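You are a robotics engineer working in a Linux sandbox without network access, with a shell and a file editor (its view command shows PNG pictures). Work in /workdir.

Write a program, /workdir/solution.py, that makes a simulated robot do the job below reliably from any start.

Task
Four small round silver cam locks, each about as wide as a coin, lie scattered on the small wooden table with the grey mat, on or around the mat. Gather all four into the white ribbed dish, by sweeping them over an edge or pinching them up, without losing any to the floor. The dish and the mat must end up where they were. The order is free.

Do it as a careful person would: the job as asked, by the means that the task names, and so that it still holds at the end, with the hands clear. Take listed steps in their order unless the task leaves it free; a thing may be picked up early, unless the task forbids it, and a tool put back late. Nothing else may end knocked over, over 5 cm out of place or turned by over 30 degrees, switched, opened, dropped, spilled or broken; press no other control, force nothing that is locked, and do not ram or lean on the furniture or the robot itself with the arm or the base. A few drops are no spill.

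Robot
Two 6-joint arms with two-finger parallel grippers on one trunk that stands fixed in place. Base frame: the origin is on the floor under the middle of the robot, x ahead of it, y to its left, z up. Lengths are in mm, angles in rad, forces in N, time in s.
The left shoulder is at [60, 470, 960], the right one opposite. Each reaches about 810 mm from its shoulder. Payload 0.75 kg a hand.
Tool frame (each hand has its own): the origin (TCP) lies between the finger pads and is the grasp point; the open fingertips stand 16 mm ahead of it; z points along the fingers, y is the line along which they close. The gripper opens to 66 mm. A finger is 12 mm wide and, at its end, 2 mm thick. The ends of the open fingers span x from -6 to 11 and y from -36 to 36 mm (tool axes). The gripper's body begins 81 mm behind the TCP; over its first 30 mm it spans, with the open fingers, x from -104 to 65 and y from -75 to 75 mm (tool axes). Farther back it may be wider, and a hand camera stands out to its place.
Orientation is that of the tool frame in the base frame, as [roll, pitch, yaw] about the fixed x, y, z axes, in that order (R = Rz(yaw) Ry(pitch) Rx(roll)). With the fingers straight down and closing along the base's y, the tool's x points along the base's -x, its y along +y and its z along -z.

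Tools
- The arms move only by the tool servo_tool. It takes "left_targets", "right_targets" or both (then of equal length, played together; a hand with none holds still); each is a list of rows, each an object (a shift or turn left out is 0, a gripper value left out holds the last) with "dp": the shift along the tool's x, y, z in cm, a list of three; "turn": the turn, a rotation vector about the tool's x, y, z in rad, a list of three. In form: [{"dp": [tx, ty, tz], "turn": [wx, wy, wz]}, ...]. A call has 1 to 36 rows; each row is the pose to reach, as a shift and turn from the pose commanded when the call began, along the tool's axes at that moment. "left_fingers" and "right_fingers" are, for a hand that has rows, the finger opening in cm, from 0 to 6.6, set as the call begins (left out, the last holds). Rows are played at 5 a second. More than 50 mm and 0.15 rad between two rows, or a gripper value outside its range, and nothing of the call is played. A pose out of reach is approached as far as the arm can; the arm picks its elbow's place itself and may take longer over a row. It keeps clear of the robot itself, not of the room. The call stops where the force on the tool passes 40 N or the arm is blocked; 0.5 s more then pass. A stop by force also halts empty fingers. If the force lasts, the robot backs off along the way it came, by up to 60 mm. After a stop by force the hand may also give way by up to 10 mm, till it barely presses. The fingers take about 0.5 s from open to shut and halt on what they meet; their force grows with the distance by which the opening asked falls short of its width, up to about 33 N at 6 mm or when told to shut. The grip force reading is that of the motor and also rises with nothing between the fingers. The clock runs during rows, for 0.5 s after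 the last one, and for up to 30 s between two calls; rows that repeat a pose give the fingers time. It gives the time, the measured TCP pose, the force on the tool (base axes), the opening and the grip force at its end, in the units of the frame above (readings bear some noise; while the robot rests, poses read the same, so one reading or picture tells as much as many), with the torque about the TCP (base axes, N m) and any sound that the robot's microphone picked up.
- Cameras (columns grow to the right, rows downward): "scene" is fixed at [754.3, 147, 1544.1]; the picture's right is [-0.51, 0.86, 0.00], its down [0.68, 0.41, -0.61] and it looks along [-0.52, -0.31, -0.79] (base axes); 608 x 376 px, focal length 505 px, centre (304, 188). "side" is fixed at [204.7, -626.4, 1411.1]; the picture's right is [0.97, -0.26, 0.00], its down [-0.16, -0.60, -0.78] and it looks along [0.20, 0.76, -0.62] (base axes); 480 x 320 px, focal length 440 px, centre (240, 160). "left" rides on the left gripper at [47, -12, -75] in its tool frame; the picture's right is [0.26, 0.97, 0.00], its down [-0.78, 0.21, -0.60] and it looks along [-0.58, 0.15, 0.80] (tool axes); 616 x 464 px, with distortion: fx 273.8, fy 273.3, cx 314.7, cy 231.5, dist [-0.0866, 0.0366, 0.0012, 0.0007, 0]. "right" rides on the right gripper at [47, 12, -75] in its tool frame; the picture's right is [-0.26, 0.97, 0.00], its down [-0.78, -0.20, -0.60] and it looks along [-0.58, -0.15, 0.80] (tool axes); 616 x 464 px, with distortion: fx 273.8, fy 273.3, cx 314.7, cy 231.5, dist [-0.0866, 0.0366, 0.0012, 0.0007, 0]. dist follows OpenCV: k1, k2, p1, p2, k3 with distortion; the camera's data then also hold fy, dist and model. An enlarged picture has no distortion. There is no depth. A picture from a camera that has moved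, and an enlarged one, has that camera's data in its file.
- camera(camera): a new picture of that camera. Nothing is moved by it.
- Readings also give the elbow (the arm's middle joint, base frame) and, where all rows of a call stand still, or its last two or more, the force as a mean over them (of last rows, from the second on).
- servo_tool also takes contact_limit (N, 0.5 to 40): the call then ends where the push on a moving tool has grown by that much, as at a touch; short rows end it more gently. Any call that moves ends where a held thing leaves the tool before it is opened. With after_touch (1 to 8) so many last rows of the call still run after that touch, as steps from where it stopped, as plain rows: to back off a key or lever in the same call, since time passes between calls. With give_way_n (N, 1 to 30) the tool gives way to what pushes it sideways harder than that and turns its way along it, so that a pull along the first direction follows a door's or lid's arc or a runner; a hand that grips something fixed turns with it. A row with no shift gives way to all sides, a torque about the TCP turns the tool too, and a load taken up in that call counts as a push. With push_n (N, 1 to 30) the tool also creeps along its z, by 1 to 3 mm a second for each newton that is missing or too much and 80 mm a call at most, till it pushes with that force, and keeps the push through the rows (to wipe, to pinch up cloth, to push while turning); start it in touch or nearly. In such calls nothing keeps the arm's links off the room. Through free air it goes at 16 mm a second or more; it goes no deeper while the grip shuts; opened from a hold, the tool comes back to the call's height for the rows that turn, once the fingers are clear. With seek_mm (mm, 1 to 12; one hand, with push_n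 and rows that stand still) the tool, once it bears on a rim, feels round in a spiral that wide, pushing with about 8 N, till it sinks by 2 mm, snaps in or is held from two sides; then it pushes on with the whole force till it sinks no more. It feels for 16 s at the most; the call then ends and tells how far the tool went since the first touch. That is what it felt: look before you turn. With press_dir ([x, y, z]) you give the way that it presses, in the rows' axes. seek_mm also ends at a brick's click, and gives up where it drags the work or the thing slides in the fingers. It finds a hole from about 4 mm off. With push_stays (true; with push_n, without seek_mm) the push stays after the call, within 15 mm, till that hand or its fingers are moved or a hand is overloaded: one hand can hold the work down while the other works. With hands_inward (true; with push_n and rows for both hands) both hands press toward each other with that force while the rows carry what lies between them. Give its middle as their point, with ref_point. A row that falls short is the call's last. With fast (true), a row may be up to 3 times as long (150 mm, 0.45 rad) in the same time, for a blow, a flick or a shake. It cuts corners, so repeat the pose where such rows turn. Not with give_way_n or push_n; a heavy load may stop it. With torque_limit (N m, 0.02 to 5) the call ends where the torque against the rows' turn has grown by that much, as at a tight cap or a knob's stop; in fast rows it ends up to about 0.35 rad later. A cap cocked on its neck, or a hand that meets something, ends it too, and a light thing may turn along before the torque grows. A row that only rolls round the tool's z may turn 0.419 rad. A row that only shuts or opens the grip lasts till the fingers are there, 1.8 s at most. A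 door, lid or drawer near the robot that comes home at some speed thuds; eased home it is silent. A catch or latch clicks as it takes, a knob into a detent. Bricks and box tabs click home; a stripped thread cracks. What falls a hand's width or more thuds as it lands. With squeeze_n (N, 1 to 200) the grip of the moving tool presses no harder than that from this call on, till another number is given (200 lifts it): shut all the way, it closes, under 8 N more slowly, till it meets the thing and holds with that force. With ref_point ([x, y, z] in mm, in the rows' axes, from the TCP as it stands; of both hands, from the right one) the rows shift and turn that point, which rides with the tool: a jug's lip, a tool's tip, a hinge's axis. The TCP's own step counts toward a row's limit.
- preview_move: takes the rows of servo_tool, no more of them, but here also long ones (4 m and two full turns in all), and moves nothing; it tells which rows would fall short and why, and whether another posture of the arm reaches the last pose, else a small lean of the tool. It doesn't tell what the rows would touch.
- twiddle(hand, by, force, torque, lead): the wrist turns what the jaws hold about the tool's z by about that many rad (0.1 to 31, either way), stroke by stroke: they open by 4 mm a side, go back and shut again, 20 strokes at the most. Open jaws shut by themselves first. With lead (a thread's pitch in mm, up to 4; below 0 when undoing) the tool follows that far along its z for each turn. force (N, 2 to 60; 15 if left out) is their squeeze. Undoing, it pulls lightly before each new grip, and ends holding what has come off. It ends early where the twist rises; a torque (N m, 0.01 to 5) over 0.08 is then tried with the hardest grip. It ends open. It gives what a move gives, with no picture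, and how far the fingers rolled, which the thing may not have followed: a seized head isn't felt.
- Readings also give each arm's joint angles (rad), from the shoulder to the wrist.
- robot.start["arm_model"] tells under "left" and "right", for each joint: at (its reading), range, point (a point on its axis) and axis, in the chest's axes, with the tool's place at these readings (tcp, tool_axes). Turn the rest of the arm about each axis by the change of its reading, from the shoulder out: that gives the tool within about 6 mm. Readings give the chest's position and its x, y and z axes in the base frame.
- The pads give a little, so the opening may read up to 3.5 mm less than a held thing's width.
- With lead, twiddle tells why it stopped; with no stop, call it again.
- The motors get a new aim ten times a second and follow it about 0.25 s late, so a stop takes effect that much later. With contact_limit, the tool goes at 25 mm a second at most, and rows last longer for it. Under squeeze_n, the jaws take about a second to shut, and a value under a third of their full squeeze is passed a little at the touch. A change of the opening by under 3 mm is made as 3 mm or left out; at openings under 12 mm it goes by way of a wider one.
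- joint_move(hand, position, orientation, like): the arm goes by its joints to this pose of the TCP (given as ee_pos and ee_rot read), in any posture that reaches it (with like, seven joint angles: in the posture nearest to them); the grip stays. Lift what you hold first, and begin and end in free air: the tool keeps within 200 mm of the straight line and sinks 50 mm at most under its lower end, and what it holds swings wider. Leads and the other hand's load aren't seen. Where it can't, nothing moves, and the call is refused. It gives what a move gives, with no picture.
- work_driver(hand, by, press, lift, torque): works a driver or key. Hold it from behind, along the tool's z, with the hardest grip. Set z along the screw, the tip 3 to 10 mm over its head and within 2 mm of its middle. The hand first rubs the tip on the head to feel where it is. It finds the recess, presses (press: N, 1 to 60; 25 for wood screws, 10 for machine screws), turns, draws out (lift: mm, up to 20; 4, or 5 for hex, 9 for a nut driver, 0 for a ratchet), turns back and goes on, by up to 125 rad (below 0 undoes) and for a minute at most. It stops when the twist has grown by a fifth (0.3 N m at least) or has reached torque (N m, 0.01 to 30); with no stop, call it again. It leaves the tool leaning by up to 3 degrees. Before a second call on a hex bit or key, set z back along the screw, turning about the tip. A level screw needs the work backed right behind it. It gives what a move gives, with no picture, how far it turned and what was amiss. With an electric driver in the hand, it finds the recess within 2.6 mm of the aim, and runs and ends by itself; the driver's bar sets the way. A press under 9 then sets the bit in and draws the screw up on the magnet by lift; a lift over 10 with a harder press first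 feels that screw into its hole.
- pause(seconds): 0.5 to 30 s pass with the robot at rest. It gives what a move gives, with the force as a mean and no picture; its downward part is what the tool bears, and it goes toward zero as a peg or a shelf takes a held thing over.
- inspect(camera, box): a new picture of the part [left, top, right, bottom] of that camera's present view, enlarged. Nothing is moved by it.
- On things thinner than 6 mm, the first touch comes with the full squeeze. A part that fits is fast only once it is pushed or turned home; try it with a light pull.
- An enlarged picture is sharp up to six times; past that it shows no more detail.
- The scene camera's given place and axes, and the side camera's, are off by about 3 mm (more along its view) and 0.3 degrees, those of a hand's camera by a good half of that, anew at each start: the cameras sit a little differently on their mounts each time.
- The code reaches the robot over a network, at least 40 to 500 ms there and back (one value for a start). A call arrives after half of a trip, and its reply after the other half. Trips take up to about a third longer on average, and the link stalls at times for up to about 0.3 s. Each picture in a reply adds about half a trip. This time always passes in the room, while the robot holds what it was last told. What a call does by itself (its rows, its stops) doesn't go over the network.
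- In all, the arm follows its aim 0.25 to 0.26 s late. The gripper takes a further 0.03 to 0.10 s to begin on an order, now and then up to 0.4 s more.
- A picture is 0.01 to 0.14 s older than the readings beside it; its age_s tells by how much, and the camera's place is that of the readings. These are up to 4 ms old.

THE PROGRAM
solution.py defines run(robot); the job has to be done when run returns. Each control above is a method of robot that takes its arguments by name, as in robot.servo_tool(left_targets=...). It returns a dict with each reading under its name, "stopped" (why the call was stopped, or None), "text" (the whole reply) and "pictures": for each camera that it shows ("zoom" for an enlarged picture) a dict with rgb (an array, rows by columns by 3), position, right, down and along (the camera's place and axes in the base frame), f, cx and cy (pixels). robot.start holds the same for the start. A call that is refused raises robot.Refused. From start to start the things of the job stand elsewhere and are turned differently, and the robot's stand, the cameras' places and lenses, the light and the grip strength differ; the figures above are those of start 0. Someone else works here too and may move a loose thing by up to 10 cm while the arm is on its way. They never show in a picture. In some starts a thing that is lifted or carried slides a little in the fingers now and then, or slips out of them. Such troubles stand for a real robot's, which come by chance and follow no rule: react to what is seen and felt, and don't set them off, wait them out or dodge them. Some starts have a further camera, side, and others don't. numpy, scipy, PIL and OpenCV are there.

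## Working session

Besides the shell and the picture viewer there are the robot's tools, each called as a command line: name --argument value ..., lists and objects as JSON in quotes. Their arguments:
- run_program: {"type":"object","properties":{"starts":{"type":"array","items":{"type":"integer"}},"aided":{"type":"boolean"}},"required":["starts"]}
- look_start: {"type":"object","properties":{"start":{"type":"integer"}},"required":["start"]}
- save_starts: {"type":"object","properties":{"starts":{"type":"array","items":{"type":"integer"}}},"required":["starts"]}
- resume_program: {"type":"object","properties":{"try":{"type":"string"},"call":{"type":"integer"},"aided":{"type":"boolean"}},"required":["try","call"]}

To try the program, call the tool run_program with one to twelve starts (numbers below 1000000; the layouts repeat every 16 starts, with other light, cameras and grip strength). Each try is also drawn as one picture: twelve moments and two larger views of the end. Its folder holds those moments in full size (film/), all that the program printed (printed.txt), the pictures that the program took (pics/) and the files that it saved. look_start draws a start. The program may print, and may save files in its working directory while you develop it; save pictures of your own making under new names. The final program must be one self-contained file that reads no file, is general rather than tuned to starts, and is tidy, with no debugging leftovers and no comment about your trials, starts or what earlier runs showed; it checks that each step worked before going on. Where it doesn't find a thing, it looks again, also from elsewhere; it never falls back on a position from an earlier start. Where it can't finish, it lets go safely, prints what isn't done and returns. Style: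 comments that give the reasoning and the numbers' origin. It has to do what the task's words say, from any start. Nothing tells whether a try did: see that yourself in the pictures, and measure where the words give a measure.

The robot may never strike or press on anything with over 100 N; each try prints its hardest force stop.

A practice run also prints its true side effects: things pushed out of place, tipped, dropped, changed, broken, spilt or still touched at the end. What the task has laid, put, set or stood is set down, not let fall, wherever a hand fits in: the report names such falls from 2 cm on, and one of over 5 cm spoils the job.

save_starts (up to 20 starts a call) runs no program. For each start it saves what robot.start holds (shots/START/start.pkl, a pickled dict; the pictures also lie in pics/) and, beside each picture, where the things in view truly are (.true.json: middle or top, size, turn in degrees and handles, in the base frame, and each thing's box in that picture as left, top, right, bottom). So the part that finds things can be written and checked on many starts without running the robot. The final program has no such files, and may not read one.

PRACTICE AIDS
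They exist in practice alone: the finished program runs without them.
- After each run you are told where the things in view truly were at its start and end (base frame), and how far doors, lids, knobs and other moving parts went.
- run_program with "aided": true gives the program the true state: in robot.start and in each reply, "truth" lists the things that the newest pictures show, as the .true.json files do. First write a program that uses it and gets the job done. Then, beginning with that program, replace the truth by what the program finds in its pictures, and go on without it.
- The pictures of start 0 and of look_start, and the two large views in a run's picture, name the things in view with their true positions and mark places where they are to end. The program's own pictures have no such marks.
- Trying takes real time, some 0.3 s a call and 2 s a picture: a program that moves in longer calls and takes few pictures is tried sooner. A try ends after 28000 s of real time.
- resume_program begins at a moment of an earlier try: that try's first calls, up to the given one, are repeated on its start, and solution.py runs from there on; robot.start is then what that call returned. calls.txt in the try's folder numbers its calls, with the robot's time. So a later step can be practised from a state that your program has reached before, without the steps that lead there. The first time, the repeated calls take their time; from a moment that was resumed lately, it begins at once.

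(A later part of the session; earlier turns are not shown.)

run_program --starts '[3,5,7,8]' --aided true

```text
start 3: the program ran to its end; ended at 351 s after 202 calls; force stops 0; side effects: none; picture: runs/009_start3/film.png
truly, at the start (base frame, mm): cam lock middle [590.0, 10.0, 794.0], turned -90.0 degrees; ramekin middle [520.0, -110.0, 803.0], turned 0.0 degrees; cam lock middle [550.0, 70.0, 794.0], turned -90.0 degrees; cam lock middle [500.0, 10.0, 794.0], turned -90.0 degrees; cam lock middle [460.0, 70.0, 794.0], turned -90.0 degrees; heatproof iron mat middle [550.0, 50.0, 784.0], turned -90.0 degrees
truly, at the end (base frame, mm): cam lock middle [515.0, -109.0, 794.0], turned -97.0 degrees; ramekin middle [520.0, -110.0, 803.0], turned 0.0 degrees; cam lock middle [550.0, 70.0, 794.0], turned -90.0 degrees; cam lock middle [534.0, -119.0, 794.0], turned -136.0 degrees; cam lock middle [529.0, -93.0, 794.0], turned -79.0 degrees; heatproof iron mat middle [550.0, 50.0, 784.0], turned -90.0 degrees
truly, parts that move: lift platform slides from 0 (shut) to 500 (open) mm: -0 at the start, -0 to -0 on the way, -0 at the end; cabinet lift crank turns from 0 (shut) to 360 (open) degrees: -0 at the start, -0 to -0 on the way, -0 at the end
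 -0.1 -0.9] rot 0.2 q4 0.97 F [-26.   1.  -1.] w 33.5 lead [  1  -8 -13   5   4  -4]
the lock is not where it was seen
[179] t310.5 r to [ 250. -235. 1050.] miss rtz [-3.1 -0.3  8. ] rot 1.4 q4 1.91 F [13. -1.  4.] w 33.5 lead [ -1 -25   0  -2   4   2]
   # dish 0.98 [ 516.7 -113.   823.7]
   # locks [(array([373., -41., 793.]), np.float64(0.62)), (array([546.,  67., 793.]), np.float64(0.6)), (array([368.,  84., 793.]), np.float64(0.52)), (array([369.,  25., 793.]), np.float64(0.5)), (array([369.,  -2., 793.]), np.float64(0.49)), (array([370., -13., 793.]), np.float64(0.49))]
   # chosen right [370.3 -12.8 793.3] 10.00
[184] t318.1 r to [371. -19. 872.] miss rtz [0.4 0.2 0.8] rot 0.3 q4 1.17 F [-22.   1.  -1.] w 33.5 lead [  2 -10  -6   4  -6  -3]
   # lock 0.65 [365.4 -17.6 777.4] [ -4.9  -4.7 -15.9] [1. 0. 0.]
[186] t320.6 r to [367. -23. 872.] miss rtz [ 1.  -0.7  2.2] rot 0.7 q4 1.20 F [22.  0. -3.] w 33.5 lead [ -1 -45  -6   1  10  -1]
[187] t323.1 r to [365. -16. 815.] miss rtz [ 2.8 -1.1  1.9] rot 0.8 q4 1.22 F [3. 0. 5.] w 33.5 lead [ 2 -7  0  6 -2 -2]
the lock is not where it was seen
[189] t326.2 r to [368. -15. 870.] miss rtz [-0.5  0.4 -1.1] rot 0.6 q4 1.17 F [ 6. -1. -6.] w 33.5 lead [  1 -48 -13  -1   8   8]
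[190] t330.0 r to [ 250. -235. 1050.] miss rtz [-1.8  0.1  7.5] rot 1.2 q4 1.91 F [13.  2.  3.] w 33.5 lead [ -3 -27   3   1   3   2]
   # dish 0.98 [ 516.7 -113.   823.8]
   # locks [(array([373., -42., 793.]), np.float64(0.63)), (array([546.,  68., 793.]), np.float64(0.59)), (array([369.,  -1., 793.]), np.float64(0.53)), (array([368.,  26., 793.]), np.float64(0.52)), (array([368.,  84., 793.]), np.float64(0.51))]
   # chosen right [368.1  84.1 793.3] 22.00
[195] t337.3 r to [359.  69. 873.] miss rtz [-1.4 -0.6  0. ] rot 0.4 q4 1.06 F [-24.  -1.  -0.] w 33.5 lead [  3  -6 -12   2  -1   0]
   # lock 0.56 [365.8  60.1 755.4] [ -2.3 -24.  -37.9] [0.  1.  0.1]
[197] t340.1 r to [366.  48. 872.] miss rtz [-0.1  0.2 -0.4] rot 0.3 q4 0.93 F [-24.   2.  -2.] w 33.5 lead [-3 -9 -9  6 -1 -8]
[198] t343.0 r to [366.  59. 793.] miss rtz [1.4 0.  5.4] rot 0.5 q4 0.93 F [-25.  -0.   8.] w 33.5 lead [  3  -2  -4  -1 -13   2]
the lock is not where it was seen
[200] t346.2 r to [366.  60. 870.] miss rtz [-1.1  1.1 -4.5] rot 0.6 q4 0.84 F [ 1. -1. -7.] w 33.5 lead [  1 -56  -4   2  -4  -2]
[201] t350.5 r to [ 250. -235. 1050.] miss rtz [-1.4 -0.4  9.8] rot 2.3 q4 1.91 F [14.  1.  4.] w 33.5 lead [  2 -21  -2  -3   6   4]
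3 of 4 cam locks are in the dish.

start 5: the program ran to its end; ended at 440 s after 336 calls; force stops 0; side effects: none; picture: runs/009_start5/film.png
truly, at the start (base frame, mm): cam lock middle [640.0, 109.0, 794.0], turned -90.0 degrees; ramekin middle [570.0, -11.0, 803.0], turned 0.0 degrees; cam lock middle [600.0, 169.0, 794.0], turned -90.0 degrees; cam lock middle [550.0, 109.0, 794.0], turned -90.0 degrees; cam lock middle [510.0, 169.0, 794.0], turned -90.0 degrees
truly, at the end (base frame, mm): cam lock middle [577.0, -15.0, 806.0], turned -103.0 degrees; ramekin middle [570.0, -10.0, 803.0], turned -1.0 degrees; cam lock middle [579.0, -15.0, 794.0], turned -163.0 degrees; cam lock middle [597.0, 0.0, 795.0], turned 46.0 degrees; cam lock middle [594.0, -28.0, 794.0], turned -84.0 degrees; heatproof iron mat middle [601.0, 150.0, 784.0], turned -90.0 degrees
truly, parts that move: lift platform slides from 0 (shut) to 500 (open) mm: -0 at the start, -0 to -0 on the way, -0 at the end; cabinet lift crank turns from 0 (shut) to 360 (open) degrees: -0 at the start, -0 to -0 on the way, -0 at the end
1., 113., 790.]), np.float64(0.47)), (array([440., 344., 790.]), np.float64(0.5))]
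   # chosen left [421.3 112.7 790.5] 10.00
[272] t365.7 l to [416. 111. 869.] miss rtz [-0.6  0.9 -2.4] rot 0.3 q4 1.40 F [-18.   1.  -1.] w 31.7 lead [  0  -3 -20  -2  10   5]
the lock is not where it was seen
[274] t369.9 l to [ 250.  235. 1050.] miss rtz [-3.3 -1.4  1.5] rot 0.5 q4 1.92 F [12.  1.  4.] w 31.7 lead [  4 -23  -1   1   4   0]
   # dish 0.98 [568.7  -8.7 822.3]
   # locks [(array([441., 344., 790.]), np.float64(0.49)), (array([483., 222., 790.]), np.float64(0.48))]
   # chosen left [483.2 222.1 790.5] 10.00
[290] t384.0 l to [479. 226. 869.] miss rtz [ 1.5 -1.5  0.5] rot 0.4 q4 1.59 F [-14.  -1.   1.] w 31.7 lead [ -4  -5 -12   1  -5   0]
the lock is not where it was seen
[292] t388.4 l to [ 250.  235. 1050.] miss rtz [-1.5 -0.7  3.5] rot 0.7 q4 1.91 F [ 1.  1. -8.] w 31.7 lead [  3 -24 -15  -1   6   3]
   # dish 0.99 [568.7  -8.8 822.2]
[308] t401.4 l to [ 467.  130. 1031.] miss rtz [-0.7 -0.3 -0.6] rot 0.4 q4 0.94 F [-22.  -1.  -8.] w 65.9 lead [ -3  -7 -11  -2  -1   0]
[311] t406.4 l to [ 250.  235. 1050.] miss rtz [-3.3 -0.8  1.4] rot 0.2 q4 1.92 F [13.  1.  3.] w 65.9 lead [  2 -24  -1   1   3  -4]
   # locks [(array([439., 345., 790.]), np.float64(0.49)), (array([407.,  59., 790.]), np.float64(0.55))]
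   # chosen right [407.1  58.6 790.5] 25.00
[313] t412.2 r to [406.  38. 870.] miss rtz [ -2.7   1.1 -11.1] rot 1.2 q4 1.05 F [-9.  2.  3.] w 32.0 lead [ -3  -9 -11   5   1  -1]
the lock is not where it was seen
[315] t414.5 r to [404.  36. 867.] miss rtz [-2.3 -1.  -8.3] rot 0.8 q4 1.05 F [-5.  0. -7.] w 32.0 lead [ -3 -48 -16   0   4   3]
[316] t416.2 r to [403.  34. 867.] miss rtz [-1.2 -0.1 -5.3] rot 0.3 q4 1.05 F [ 3.  1. -8.] w 32.0 lead [ -2 -49 -21  -4   9   8]
[317] t420.6 r to [ 250. -235. 1050.] miss rtz [-4.9 -0.5  1.5] rot 0.6 q4 1.93 F [14.  1.  5.] w 32.0 lead [ -1 -25  -4  -3   9   4]
   # dish 0.99 [568.8  -8.7 822.4]
   # locks [(array([412.,  77., 790.]), np.float64(0.61)), (array([441., 344., 790.]), np.float64(0.5)), (array([419., 190., 790.]), np.float64(0.48))]
   # chosen left [412.4  77.1 790.5] 10.00
[333] t434.7 l to [409.  81. 869.] miss rtz [-0.1 -0.7 -0.7] rot 0.3 q4 1.41 F [-16.  -1.   1.] w 31.7 lead [ -3  -4 -17  -2   0   7]
the lock is not where it was seen
[335] t439.0 l to [ 250.  235. 1050.] miss rtz [-4.  -0.3  1.4] rot 0.2 q4 1.92 F [13.  1.  4.] w 31.7 lead [  5 -22  -2  -1   2   3]
2 of 4 cam locks are in the dish.

start 7: the program crashed; ended at 174 s after 95 calls; force stops 0; side effects: none; picture: runs/009_start7/film.png
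truly, at the start (base frame, mm): cam lock middle [610.0, -20.0, 794.0], turned -90.0 degrees; ramekin middle [540.0, -140.0, 803.0], turned 0.0 degrees; cam lock middle [570.0, 40.0, 794.0], turned -90.0 degrees; cam lock middle [520.0, -20.0, 794.0], turned -90.0 degrees; cam lock middle [480.0, 40.0, 794.0], turned -90.0 degrees; heatproof iron mat middle [570.0, 20.0, 784.0], turned -90.0 degrees
truly, at the end (base frame, mm): cam lock middle [610.0, -20.0, 794.0], turned -90.0 degrees; ramekin middle [541.0, -142.0, 803.0], turned -1.0 degrees; cam lock middle [570.0, 40.0, 794.0], turned -90.0 degrees; cam lock middle [550.0, -129.0, 794.0], turned -67.0 degrees; cam lock middle [552.0, -156.0, 794.0], turned -134.0 degrees
truly, parts that move: lift platform slides from 0 (shut) to 500 (open) mm: -0 at the start, -0 to -0 on the way, -0 at the end; cabinet lift crank turns from 0 (shut) to 360 (open) degrees: -0 at the start, -0 to -0 on the way, -0 at the end
94.0, 0), (570.0, 40.0, 794.0, 0), (610.0, -20.0, 794.0, 0)]
   # inside 0.94 [[  7.9  11.5 -29.7]
 [ 10.7 -15.3 -27.7]]
[77] t144.0 r to [ 250. -235. 1050.] miss rtz [-0.9  0.2 10.8] rot 1.7 q4 1.90 F [14. -1.  5.] w 66.0 lead [  1 -29   6  -1  -1  -2]
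   # dish 0.89 [ 543.3 -144.7  822.2]
   # locks [(array([611., -22., 791.]), np.float64(0.63)), (array([571.,  38., 791.]), np.float64(0.66))]
   # chosen right [570.8  37.7 791.1] 46.00
[84] t154.4 r to [544.  11. 870.] miss rtz [-2.5 -0.9 -4.6] rot 0.9 q4 1.14 F [-23.   0.   3.] w 32.0 lead [ -1  -5 -16   1  -9   2]
   # lock 0.79 [570.7  36.8 785.7] [-0.2 -0.9 -5.4] [-0.  0.  1.]
[86] t157.7 r to [564.  30. 824.] miss rtz [-0.6 -0.8 -1.9] rot 0.4 q4 0.92 F [-30.   0.   4.] w 32.0 lead [ -1  -6 -14  10   1  -8]
   # lock 0.68 [570.9  38.2 787.4] [0.2 1.4 1.7] [ 0. -0.  1.]
[88] t160.2 r to [564.  31. 812.] miss rtz [-1.4  1.1 -1.4] rot 0.4 q4 0.91 F [-27.  -0.   6.] w 32.0 lead [  0  -4 -18  11  -9 -11]
[89] t162.2 r to [564.  31. 799.] miss rtz [-0.2  1.7 -0.8] rot 0.3 q4 0.91 F [-25.   2.   6.] w 32.0 lead [ -2  -5 -16   1  -9  -2]
the lock is not where it was seen
[91] t166.0 r to [563.  32. 868.] miss rtz [-0.4 -0.7 -1.4] rot 0.2 q4 0.90 F [-1.  0. -9.] w 32.0 lead [  1 -53 -22 -11   7  11]
[92] t171.3 r to [ 250. -235. 1050.] miss rtz [-2.  -0.6 11.5] rot 2.1 q4 1.91 F [13. -0.  4.] w 32.0 lead [ -2 -23   2   2   2  -5]
Traceback (most recent call last):
  File "solution.py", line 875, in run
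    _run(Spy(robot))
    ~~~~^^^^^^^^^^^^
  File "solution.py", line 840, in run
    Job(robot).work()
    ~~~~~~~~~~~~~~~^^
  File "solution.py", line 818, in work
    self.survey()
    ~~~~~~~~~~~^^
  File "solution.py", line 660, in survey
    if not self.locate_dish(views.values()):
           ~~~~~~~~~~~~~~~~^^^^^^^^^^^^^^^^
  File "solution.py", line 625, in locate_dish
    fits = [find_dish(pic, self.dish, 140, [self.dish[2]]) for pic in pictures]
            ~~~~~~~~~^^^^^^^^^^^^^^^^^^^^^^^^^^^^^^^^^^^^^
  File "solution.py", line 214, in find_dish
    centre, share = fit_dish(pic, guess)
                    ~~~~~~~~^^^^^^^^^^^^
  File "solution.py", line 175, in fit_dish
    fall *= ~(finger[:, 4:] | finger[:, :-4])
              ~~~~~~^^^^^^^
TypeError: 'bool' object is not subscriptable

start 8: the program ran to its end; ended at 529 s after 453 calls; force stops 1, the hardest at 43 N; side effects: cam on the floor; cam on the floor; cam was dropped, not set down; picture: runs/009_start8/film.png
truly, at the start (base frame, mm): cam lock middle [640.0, 105.0, 794.0], turned -90.0 degrees; ramekin middle [570.0, -15.0, 803.0], turned 0.0 degrees; cam lock middle [600.0, 165.0, 794.0], turned -90.0 degrees; cam lock middle [550.0, 105.0, 794.0], turned -90.0 degrees; cam lock middle [510.0, 165.0, 794.0], turned -90.0 degrees; heatproof iron mat middle [600.0, 145.0, 784.0], turned -90.0 degrees; lift platform middle [629.0, 75.0, 760.0], slid to -0.0 (shut 0.0, open 500.0)
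truly, at the end (base frame, mm): cam lock middle [579.0, -27.0, 796.0], turned -118.0 degrees; ramekin middle [570.0, -15.0, 803.0], turned 0.0 degrees; cam lock middle [599.0, -18.0, 795.0], turned 46.0 degrees; heatproof iron mat middle [601.0, 145.0, 784.0], turned -90.0 degrees
truly, parts that move: lift platform slides from 0 (shut) to 500 (open) mm: -0 at the start, -0 to -0 on the way, -0 at the end; cabinet lift crank turns from 0 (shut) to 360 (open) degrees: -0 at the start, -0 to -0 on the way, -0 at the end
lead [ -3 -25  -2   1   3  -3]
TEXT ['stops so far: 1, the hardest at 43 N'] None
TEXT ['stops so far: 1, the hardest at 43 N'] None
[429] t488.1 l to [578. 146. 996.] miss rtz [-0.1 -1.5  0.3] rot 0.7 q4 1.05 F [-26.   1.  -7.] w 66.0 lead [ -3  -2 -22   0   6   3]
TEXT ['stops so far: 1, the hardest at 43 N'] None
[432] t492.6 l to [ 250.  235. 1050.] miss rtz [-2.3  1.4  8.2] rot 1.8 q4 1.91 F [15.  0.  3.] w 66.0 lead [  3 -26  -1  -3   5   7]
TEXT ['stops so far: 1, the hardest at 43 N'] None
TEXT ['stops so far: 1, the hardest at 43 N'] None
[434] t496.6 l to [ 494.  258. 1038.] miss rtz [1.  1.3 0.7] rot 0.6 q4 1.00 F [-24.  -1. -10.] w 66.0 lead [ -2  -5 -14  -3   3   3]
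TEXT ['stops so far: 1, the hardest at 43 N'] None
[437] t500.4 l to [ 250.  235. 1050.] miss rtz [-1.2  1.7  8.2] rot 2.0 q4 1.91 F [14.  3.  8.] w 66.0 lead [  4 -29   2  -3  -1  -1]
TEXT ['stops so far: 1, the hardest at 43 N'] None
TEXT ['stops so far: 1, the hardest at 43 N'] None
[439] t504.4 r to [ 464. -167. 1031.] miss rtz [-0.2 -0.3  0.5] rot 0.3 q4 1.13 F [-20.   1.  -8.] w 66.0 lead [ -1  -1 -21   1   8   6]
      truth [(287.0, 218.0, 6.0, 0), (579.0, -27.0, 796.0, 90), (599.0, -18.0, 795.0, 90)]
TEXT ['stops so far: 1, the hardest at 43 N'] None
[442] t508.3 r to [ 250. -235. 1050.] miss rtz [-1.4 -0.4  2.3] rot 0.1 q4 1.91 F [13. -1.  4.] w 66.0 lead [  7 -30   4  -1   0   4]
TEXT ['stops so far: 1, the hardest at 43 N'] None
TEXT ['stops so far: 1, the hardest at 43 N'] None
[444] t513.3 l to [ 597.  285. 1017.] miss rtz [-0.9  0.6  0.4] rot 0.4 q4 1.01 F [-23.  -1.  -7.] w 66.0 lead [ -3   1 -26  -2   6   4]
TEXT ['stops so far: 1, the hardest at 43 N'] None
[447] t518.2 l to [ 250.  235. 1050.] miss rtz [-2.4  2.1  8.9] rot 2.1 q4 1.92 F [14.  1.  3.] w 66.0 lead [  5 -23  -2  -1   7   7]
TEXT ['stops so far: 1, the hardest at 43 N'] None
TEXT ['stops so far: 1, the hardest at 43 N'] None
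[449] t523.1 r to [ 589. -190. 1007.] miss rtz [ 0.2  0.5 -0.1] rot 0.1 q4 0.96 F [-26.   1.  -7.] w 66.0 lead [ -3  -4 -17   2   5   1]
      truth [(579.0, -27.0, 796.0, 90), (599.0, -18.0, 795.0, 90)]
TEXT ['stops so far: 1, the hardest at 43 N'] None
[452] t527.7 r to [ 250. -235. 1050.] miss rtz [-1.5  0.3  1.9] rot 0.1 q4 1.91 F [15. -1.  4.] w 66.0 lead [  2 -29   2   3   2  -2]
TEXT ['stops so far: 1, the hardest at 43 N'] None
   # locks [(array([ 418., -170.,  791.]), np.float64(0.53)), (array([ 419., -138.,  791.]), np.float64(0.49))]
2 of 4 cam locks are in the dish.
```

```bash
cd /workdir && grep -v "stops so far" runs/009_start3/printed.txt | cut -c1-260 | head -120
```

```text
[1] t3.2 l to [ 250.  235. 1050.] miss rtz [-2.4 -0.5  5.5] rot 1.1 q4 1.91 F [14. -2.  6.] w 66.0 lead [ -4 -18  10   3  -9 -10]
[3] t7.3 r to [ 250. -235. 1050.] miss rtz [-2.8  0.7  7.1] rot 1.6 q4 1.92 F [13.  0.  6.] w 66.0 lead [ -1 -10   7  -3  -4  -2]
   # dish 0.99 [ 516.9 -112.9  824.3]
   # locks [(array([496.,   8., 793.]), np.float64(0.79)), (array([457.,  68., 793.]), np.float64(0.74)), (array([373., -42., 793.]), np.float64(0.62)), (array([368.,  83., 793.]), np.float64(0.52)), (array([368.,  25., 793.]), np.float64(0.51)), (array([368.,
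   # chosen right [372.7 -41.5 793.3] 10.00
[9] t16.9 r to [369. -46. 872.] miss rtz [-3.2 -1.  -8.6] rot 1.0 q4 1.39 F [-19.  -0.  -0.] w 32.0 lead [  3  -5 -15   1   4  -4]
      truth [(460.0, 70.0, 794.0, 0), (500.0, 10.0, 794.0, 0), (550.0, 70.0, 794.0, 0), (590.0, 10.0, 794.0, 0)]
the lock is not where it was seen
[11] t20.9 r to [ 250. -235. 1050.] miss rtz [-3.7  1.   0.7] rot 0.3 q4 1.92 F [13.  1.  4.] w 32.0 lead [ -5 -24   1   2   3  -2]
   # dish 0.98 [ 516.8 -112.9  824. ]
   # locks [(array([496.,   8., 793.]), np.float64(0.79)), (array([457.,  68., 793.]), np.float64(0.73)), (array([375., -42., 793.]), np.float64(0.63)), (array([366.,  83., 793.]), np.float64(0.52)), (array([369.,  25., 793.]), np.float64(0.52)), (array([547.,
   # chosen right [374.9 -41.9 793.3] 10.00
[17] t29.2 r to [369. -42. 872.] miss rtz [-2.2  1.  -3.7] rot 0.6 q4 1.29 F [-15.  -1.   1.] w 32.0 lead [  1  -4 -18   0   3   2]
the lock is not where it was seen
[19] t33.4 r to [ 250. -235. 1050.] miss rtz [-3.   0.4  0.7] rot 0.4 q4 1.92 F [14.  0.  3.] w 32.0 lead [ -6 -25   2   7   5  -6]
   # dish 0.98 [ 516.8 -112.9  824. ]
   # locks [(array([496.,   8., 793.]), np.float64(0.79)), (array([457.,  68., 793.]), np.float64(0.74)), (array([373., -42., 793.]), np.float64(0.64)), (array([368.,  84., 793.]), np.float64(0.51)), (array([547.,  68., 793.]), np.float64(0.51)), (array([370.,
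   # chosen right [372.7 -41.7 793.3] 10.00
[25] t41.9 r to [374. -47. 872.] miss rtz [ 0.1 -0.8 -2.1] rot 0.1 q4 1.29 F [-17.   1.   0.] w 32.0 lead [ -1  -6 -15   3   5  -3]
the lock is not where it was seen
[27] t45.9 r to [ 250. -235. 1050.] miss rtz [-3.6  0.4  0. ] rot 0.3 q4 1.92 F [13. -1.  4.] w 32.0 lead [  0 -29   5   0  -2   3]
   # dish 0.98 [ 516.8 -113.   823.9]
   # locks [(array([496.,   8., 793.]), np.float64(0.8)), (array([457.,  68., 793.]), np.float64(0.74)), (array([375., -42., 793.]), np.float64(0.62)), (array([368.,  25., 793.]), np.float64(0.53)), (array([547.,  68., 793.]), np.float64(0.51)), (array([368., 
   # chosen right [496.2   7.6 793.3] 25.00
[33] t54.9 r to [482.  -8. 873.] miss rtz [-1.   0.5 -1. ] rot 0.1 q4 1.07 F [-24.   0.  -0.] w 32.0 lead [ -3  -2 -23   3   8  -1]
   # lock 0.57 [498.1  14.2 797.2] [1.9 6.7 4. ] [-0. -0.  1.]
[35] t57.5 r to [495.  11. 836.] miss rtz [ 1.8 -0.4 -0.3] rot 0.2 q4 0.99 F [-25.  -1.   2.] w 32.0 lead [  2 -10  -8   2 -10  -4]
      truth [(460.0, 70.0, 794.0, 0), (550.0, 70.0, 794.0, 0), (553.0, -6.0, 794.0, 0), (590.0, 10.0, 794.0, 0)]
the lock is not where it was seen
[37] t59.9 r to [497.  12. 870.] miss rtz [ -3.1   0.6 -10.9] rot 1.3 q4 0.96 F [-0.  0. -8.] w 32.0 lead [  1 -52 -17   0   2  -2]
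[38] t61.6 r to [494.  10. 870.] miss rtz [-0.4  0.2 -4.1] rot 0.6 q4 0.93 F [-2. -1. -8.] w 32.0 lead [  1 -56  -8   0  -4  -3]
[39] t66.0 r to [ 250. -235. 1050.] miss rtz [-5.3  0.2  3.7] rot 1.3 q4 1.93 F [13. -1.  3.] w 32.0 lead [  1 -19  -7  -1   9   0]
   # dish 0.98 [ 516.8 -113.   824. ]
   # locks [(array([549.,  -8., 793.]), np.float64(0.77)), (array([457.,  68., 793.]), np.float64(0.73)), (array([373., -42., 793.]), np.float64(0.65)), (array([547.,  68., 793.]), np.float64(0.51)), (array([369.,  15., 793.]), np.float64(0.51)), (array([367.,
   # chosen right [456.9  67.7 793.3] 31.00
[45] t75.3 r to [441.  47. 873.] miss rtz [ 1.  -0.5  0.3] rot 0.2 q4 1.09 F [-23.   0.   0.] w 32.0 lead [  3 -10  -6  -4  -9   3]
   # lock 0.55 [459.4  76.8 794.1] [2.5 9.1 0.9] [-0. -0.  1.]
[47] t77.8 r to [456.  72. 833.] miss rtz [-0.9  0.2 -2. ] rot 0.3 q4 0.98 F [-23.  -1.   3.] w 32.0 lead [  0  -9 -15   9  -4  -7]
   # lock 0.68 [456.2  73.1 797.6] [-3.2 -3.7  3.5] [-0. -0.  1.]
[49] t79.8 r to [452.  68. 823.] miss rtz [-3.  -0.3 -5.8] rot 0.7 q4 1.03 F [28.  1. -6.] w 32.0 lead [ -1 -55   2  -3  -6   4]
[50] t81.5 r to [452.  68. 823.] miss rtz [ 0.3 -0.3 -0.4] rot 0.1 q4 1.02 F [ 1. -1. -7.] w 32.0 lead [  2 -55 -12   6  -4  -7]
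[51] t83.5 r to [452.  68. 810.] miss rtz [-1.6 -0.1 -1.5] rot 0.1 q4 1.03 F [ 7. -1.  7.] w 32.0 lead [ 1 -6 -4 -1 -1  4]
      truth [(460.0, 70.0, 794.0, 0), (550.0, 70.0, 794.0, 0), (553.0, -5.0, 794.0, 0), (590.0, 10.0, 794.0, 0)]
   # lock 0.72 [455.5  72.4 797.9] [-0.7 -0.7  0.3] [-0. -0.  1.]
   # miss -0.61 -1.80
[54] t88.7 r to [452.  66. 857.] miss rtz [-0.1  0.7  1. ] rot 0.3 q4 1.01 F [ 1. -0. -8.] w 13.5 lead [  1 -50 -19   3   7  -2]
[55] t92.7 r to [ 523. -101.  858.] miss rtz [ 1.4 -0.7  2.7] rot 0.5 q4 1.15 F [-3.  1. -8.] w 13.5 lead [ -2 -48 -14   4   6  -1]
      truth [(528.0, -98.0, 846.0, 14), (550.0, 70.0, 794.0, 0), (553.0, -5.0, 794.0, 0), (590.0, 10.0, 794.0, 0)]
   # rim 0.60 [ 519.3 -108.1  827.1] 1.40
[57] t94.7 r to [525. -96. 851.] miss rtz [-1.7 -1.2  1.9] rot 0.3 q4 1.13 F [-19.   0.   2.] w 13.5 lead [  3  -2 -20   4   1   0]
[58] t96.2 r to [525. -96. 851.] miss rtz [ 1.6 -0.8  0.9] rot 0.3 q4 1.12 F [-14.   1.   3.] w 13.5 lead [  3  -6 -13   3  -4  -4]
[59] t98.6 r to [525. -96. 822.] miss rtz [-1.9  0.1 -2.5] rot 0.3 q4 1.16 F [ 4. -1.  5.] w 13.5 lead [ 1 -5 -3  7  1 -4]
[60] t100.0 r to [525. -96. 822.] miss rtz [-2.2  1.2 -3. ] rot 0.6 q4 1.16 F [-20.   2.   2.] w 13.5 lead [ -2  -7 -22   0   5  -2]
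[61] t101.5 r to [525. -96. 822.] miss rtz [1.3 0.6 2.2] rot 0.3 q4 1.14 F [-2.  0. -8.] w 13.5 lead [ -1 -50 -11   0  -1   0]
[62] t103.5 r to [525. -96. 810.] miss rtz [ 0.2 -0.3 -0.1] rot 0.1 q4 1.16 F [ 3. -1.  7.] w 13.5 lead [-1 -6  3 -1 -3  2]
   # release [  8.3  15.8 -28.9] -0.10
[64] t109.0 r to [526. -96. 870.] miss rtz [-0.3  0.6 -0.1] rot 0.3 q4 1.10 F [-1.  0. -9.] w 20.5 lead [ -1 -51 -11  -1   0  -2]
[65] t111.5 r to [ 513. -132.  928.] miss rtz [0.2 0.6 2.7] rot 0.5 q4 1.01 F [ 3. -0. -6.] w 66.0 lead [  0 -47 -10   3   0   3]
      truth [(529.0, -94.0, 794.0, 0), (550.0, 70.0, 794.0, 0), (553.0, -5.0, 794.0, 0), (590.0, 10.0, 794.0, 0)]
   # inside 0.69 [[  8.7  16.  -28.6]]
[67] t115.6 r to [ 250. -235. 1050.] miss rtz [-2.8  0.7  7.9] rot 1.8 q4 1.92 F [13. -2.  3.] w 66.0 lead [  4 -21  -3  -5   6   6]
   # dish 0.98 [ 516.7 -113.   823.7]
   # locks [(array([549.,  -8., 793.]), np.float64(0.79)), (array([373., -42., 793.]), np.float64(0.66)), (array([546.,  68., 793.]), np.float64(0.53)), (array([369.,  15., 793.]), np.float64(0.49)), (array([370., -13., 793.]), np.float64(0.49)), (array([587.,
   # chosen right [368.7  14.8 793.3] 10.00
[73] t123.6 r to [369.   9. 872.] miss rtz [-1.2  2.5 -2.2] rot 0.2 q4 1.03 F [-17.   2.   0.] w 32.5 lead [ -1  -4 -23   2   9  -2]
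the lock is not where it was seen
[75] t128.3 r to [ 250. -235. 1050.] miss rtz [-3.6 -0.6  7.7] rot 1.5 q4 1.92 F [13.  0.  4.] w 32.5 lead [  0 -21  -3   0   6   2]
   # dish 0.98 [ 516.6 -113.1  823.6]
   # locks [(array([549.,  -8., 793.]), np.float64(0.79)), (array([373., -41., 793.]), np.float64(0.61)), (array([547.,  68., 793.]), np.float64(0.53)), (array([368.,  26., 793.]), np.float64(0.52)), (array([369.,  -1., 793.]), np.float64(0.5)), (array([370., 
   # chosen right [549.2  -7.9 793.3] 31.00
[81] t137.1 r to [534. -29. 873.] miss rtz [-0.5  0.  -1.3] rot 0.2 q4 1.04 F [-24.   2.   0.] w 32.5 lead [ -3  -4 -22   6   8  -4]
   # lock 0.62 [551.4  -2.4 797.4] [2.2 5.5 4.1] [-0. -0.  1.]
[83] t139.8 r to [548.  -7. 836.] miss rtz [-0.2 -1.4 -1.1] rot 0.3 q4 0.85 F [-29.  -0.   2.] w 32.5 lead [  2  -6 -20   2   7   2]
   # lock 0.68 [551.6  -1.9 795.2] [ 0.2  0.5 -2.2] [-0. -0.  1.]
[85] t141.9 r to [548.  -6. 821.] miss rtz [-1.5 -0.4 -2.4] rot 0.6 q4 0.85 F [ 5. -1.  6.] w 32.5 lead [  2  -9   3   2 -12   5]
[86] t143.8 r to [548.  -6. 808.] miss rtz [ 0.  -0.4  0.5] rot 0.4 q4 0.86 F [ 5. -1.  7.] w 32.5 lead [ 3 -6 -1 -2 -5  5]
   # lock 0.60 [552.1  -1.4 795. ] [ 0.6  0.5 -0.3] [-0.  0.  1.]
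   # miss -0.74 0.74
[89] t149.0 r to [550.  -7. 858.] miss rtz [ 0.2  3.7 -1.2] rot 0.6 q4 0.81 F [-1.  0. -8.] w 13.5 lead [  2 -57 -10  -4  -2   4]
[90] t153.5 r to [ 529. -119.  860.] miss rtz [1.3 1.5 5.4] rot 0.9 q4 1.05 F [-4. -2. -7.] w 13.5 lead [  2 -43 -20  -5  11   2]
      truth [(529.0, -94.0, 794.0, 0), (534.0, -123.0, 853.0, 15), (550.0, 71.0, 794.0, 0), (590.0, 11.0, 794.0, 0)]
   # rim 0.53 [ 517.6 -104.8  826.4] 4.99
[92] t155.6 r to [ 530. -111.  856.] miss rtz [-0.  -0.8  1.1] rot 0.2 q4 1.00 F [-25.  -3.   0.] w 13.5 lead [  4  -3 -23  -4  13   5]
[93] t158.2 r to [ 530. -111.  824.] miss rtz [-0.2  0.8 -2.2] rot 0.1 q4 1.03 F [4. 0. 6.] w 13.5 lead [ 1 -9  2 -4 -6  3]
[94] t160.0 r to [ 530. -111.  812.] miss rtz [ 0.1 -0.2 -0.9] rot 0.2 q4 1.04 F [5. 2. 6.] w 13.5 lead [-2 -8  0 -5 -2  7]
   # release [ 16.2  -8.1 -29.1] -0.90
[96] t164.9 r to [ 530. -111.  870.] miss rtz [-1.   0.4 -0.1] rot 0.2 q4 0.98 F [-2. -1. -9.] w 19.5 lead [ -1 -46 -24   2   9  -7]
[97] t167.6 r to [ 512. -132.  928.] miss rtz [ 0.6 -0.6  1.2] rot 0.1 q4 1.01 F [-1.  0. -9.] w 66.0 lead [ -2 -47 -18   4   7  -5]
      truth [(529.0, -93.0, 794.0, 0), (534.0, -119.0, 794.0, 0), (550.0, 71.0, 794.0, 0), (590.0, 11.0, 794.0, 0)]
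   # inside 0.72 [[ 14.   -9.4 -29.3]
 [  8.9  16.5 -28.8]]
[99] t171.8 r to [ 250. -235. 1050.] miss rtz [-3.7 -0.9  5.2] rot 0.8 q4 1.92 F [10. -0.  1.] w 66.0 lead [  4 -25  -2  -2   6   1]
   # dish 0.98 [ 516.6 -113.1  823.6]
   # locks [(array([375., -42., 793.]), np.float64(0.61)), (array([547.,  68., 793.]), np.float64(0.54)), (array([368.,  84., 793.]), np.float64(0.51)), (array([368.,  14., 793.]), np.float64(0.51)), (array([368.,  -2., 793.]), np.float64(0.5)), (array([587., 
   # chosen right [374.8 -42.  793.3] 10.00
[105] t180.6 r to [379. -45. 872.] miss rtz [1.7 0.8 4.2] rot 0.2 q4 1.09 F [-24.   1.  -2.] w 31.5 lead [ 1 -9 -6  1 -4 -7]
the lock is not where it was seen
[107] t185.7 r to [ 250. -235. 1050.] miss rtz [-2.5 -0.6  6. ] rot 1.4 q4 1.92 F [13. -1.  3.] w 31.5 lead [  0 -23  -2   2   4   0]
   # dish 0.98 [ 516.6 -113.1  823.6]
   # locks [(array([373., -41., 793.]), np.float64(0.64)), (array([546.,  68., 793.]), np.float64(0.54)), (array([369.,  15., 793.]), np.float64(0.52)), (array([368.,  -2., 793.]), np.float64(0.49)), (array([587.,   8., 793.]), np.float64(0.77))]
   # chosen right [586.8   8.3 793.3] 43.00
[113] t194.2 r to [553.  -5. 872.] miss rtz [-0.9 -1.5 -1.1] rot 0.4 q4 1.02 F [-26.  -3.   2.] w 31.5 lead [  1  -7 -16 -13   1   9]
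   # lock 0.76 [585.9  16.1 797.5] [-0.8  7.8  4.2] [-0. -0.  1.]
[115] t196.8 r to [577.  12. 835.] miss rtz [0.9 1.7 0.7] rot 0.3 q4 0.84 F [-26.  -3.   4.] w 31.5 lead [ -2  -9 -12  -3  -5  -1]
   # lock 0.81 [584.7  15.2 797.4] [-1.2 -0.9 -0.1] [-0.1 -0.   1. ]
[117] t198.9 r to [576.  12. 822.] miss rtz [-0.1  0.2 -0.4] rot 0.3 q4 0.86 F [6. 0. 5.] w 31.5 lead [-3 -9  2  5 -7 -7]
[118] t200.9 r to [576.  12. 809.] miss rtz [0.8 0.7 0.5] rot 0.4 q4 0.85 F [-27.  -3.   5.] w 31.5 lead [ -1 -10 -10 -10  -3  10]
   # lock 0.74 [584.4  15.1 796.9] [-0.3 -0.1 -0.5] [-0. -0.  1.]
   # miss 1.14 1.03
[121] t206.2 r to [576.  13. 858.] miss rtz [-0.8 -0.3 -5.6] rot 0.4 q4 0.84 F [ 5. -0. -9.] w 13.5 lead [ -1 -53 -17   4   6  -6]
[122] t207.6 r to [576.  13. 858.] miss rtz [-0.4 -0.4 -2.5] rot 0.5 q4 0.83 F [-2. -0. -8.] w 13.5 lead [ -1 -56 -11  -4  -1   6]
[123] t211.4 r to [ 513. -113.  863.] miss rtz [-0.4 -0.5  0.5] rot 0.3 q4 1.02 F [18.  1. -5.] w 13.5 lead [ -2 -53   3   0  -3  -2]
      truth [(515.0, -117.0, 846.0, 36), (529.0, -93.0, 794.0, 0), (534.0, -119.0, 794.0, 0), (550.0, 71.0, 794.0, 0)]
   # rim 0.58 [ 518.2 -105.4  827.1] 10.79
[125] t213.5 r to [ 515. -105.  854.] miss rtz [1.7 0.5 1.4] rot 0.5 q4 0.98 F [-26.  -2.  -1.] w 13.5 lead [  0 -10  -7   3  -4   1]
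[126] t215.9 r to [ 515. -105.  828.] miss rtz [-1.6  1.1 -1.6] rot 0.4 q4 1.02 F [-7.  0.  3.] w 13.5 lead [ -3 -10  -2   0  -6   0]
[127] t217.4 r to [ 515. -105.  828.] miss rtz [0.6 0.6 0.5] rot 0.1 q4 1.01 F [-25.  -1.   1.] w 13.5 lead [ -3 -10  -6   1  -7   0]
[128] t219.4 r to [ 515. -105.  816.] miss rtz [1.1 0.5 1.5] rot 0.6 q4 1.03 F [ 4. -0.  6.] w 13.5 lead [-3 -5 -6  2  4  2]
[129] t220.9 r to [ 515. -105.  814.] miss rtz [0.2 0.3 0.4] rot 0.3 q4 1.03 F [-11.  -0.   3.] w 13.5 lead [ -3  -7 -11   3   4   2]
   # release [ -4.    0.4 -28. ] -1.09
```

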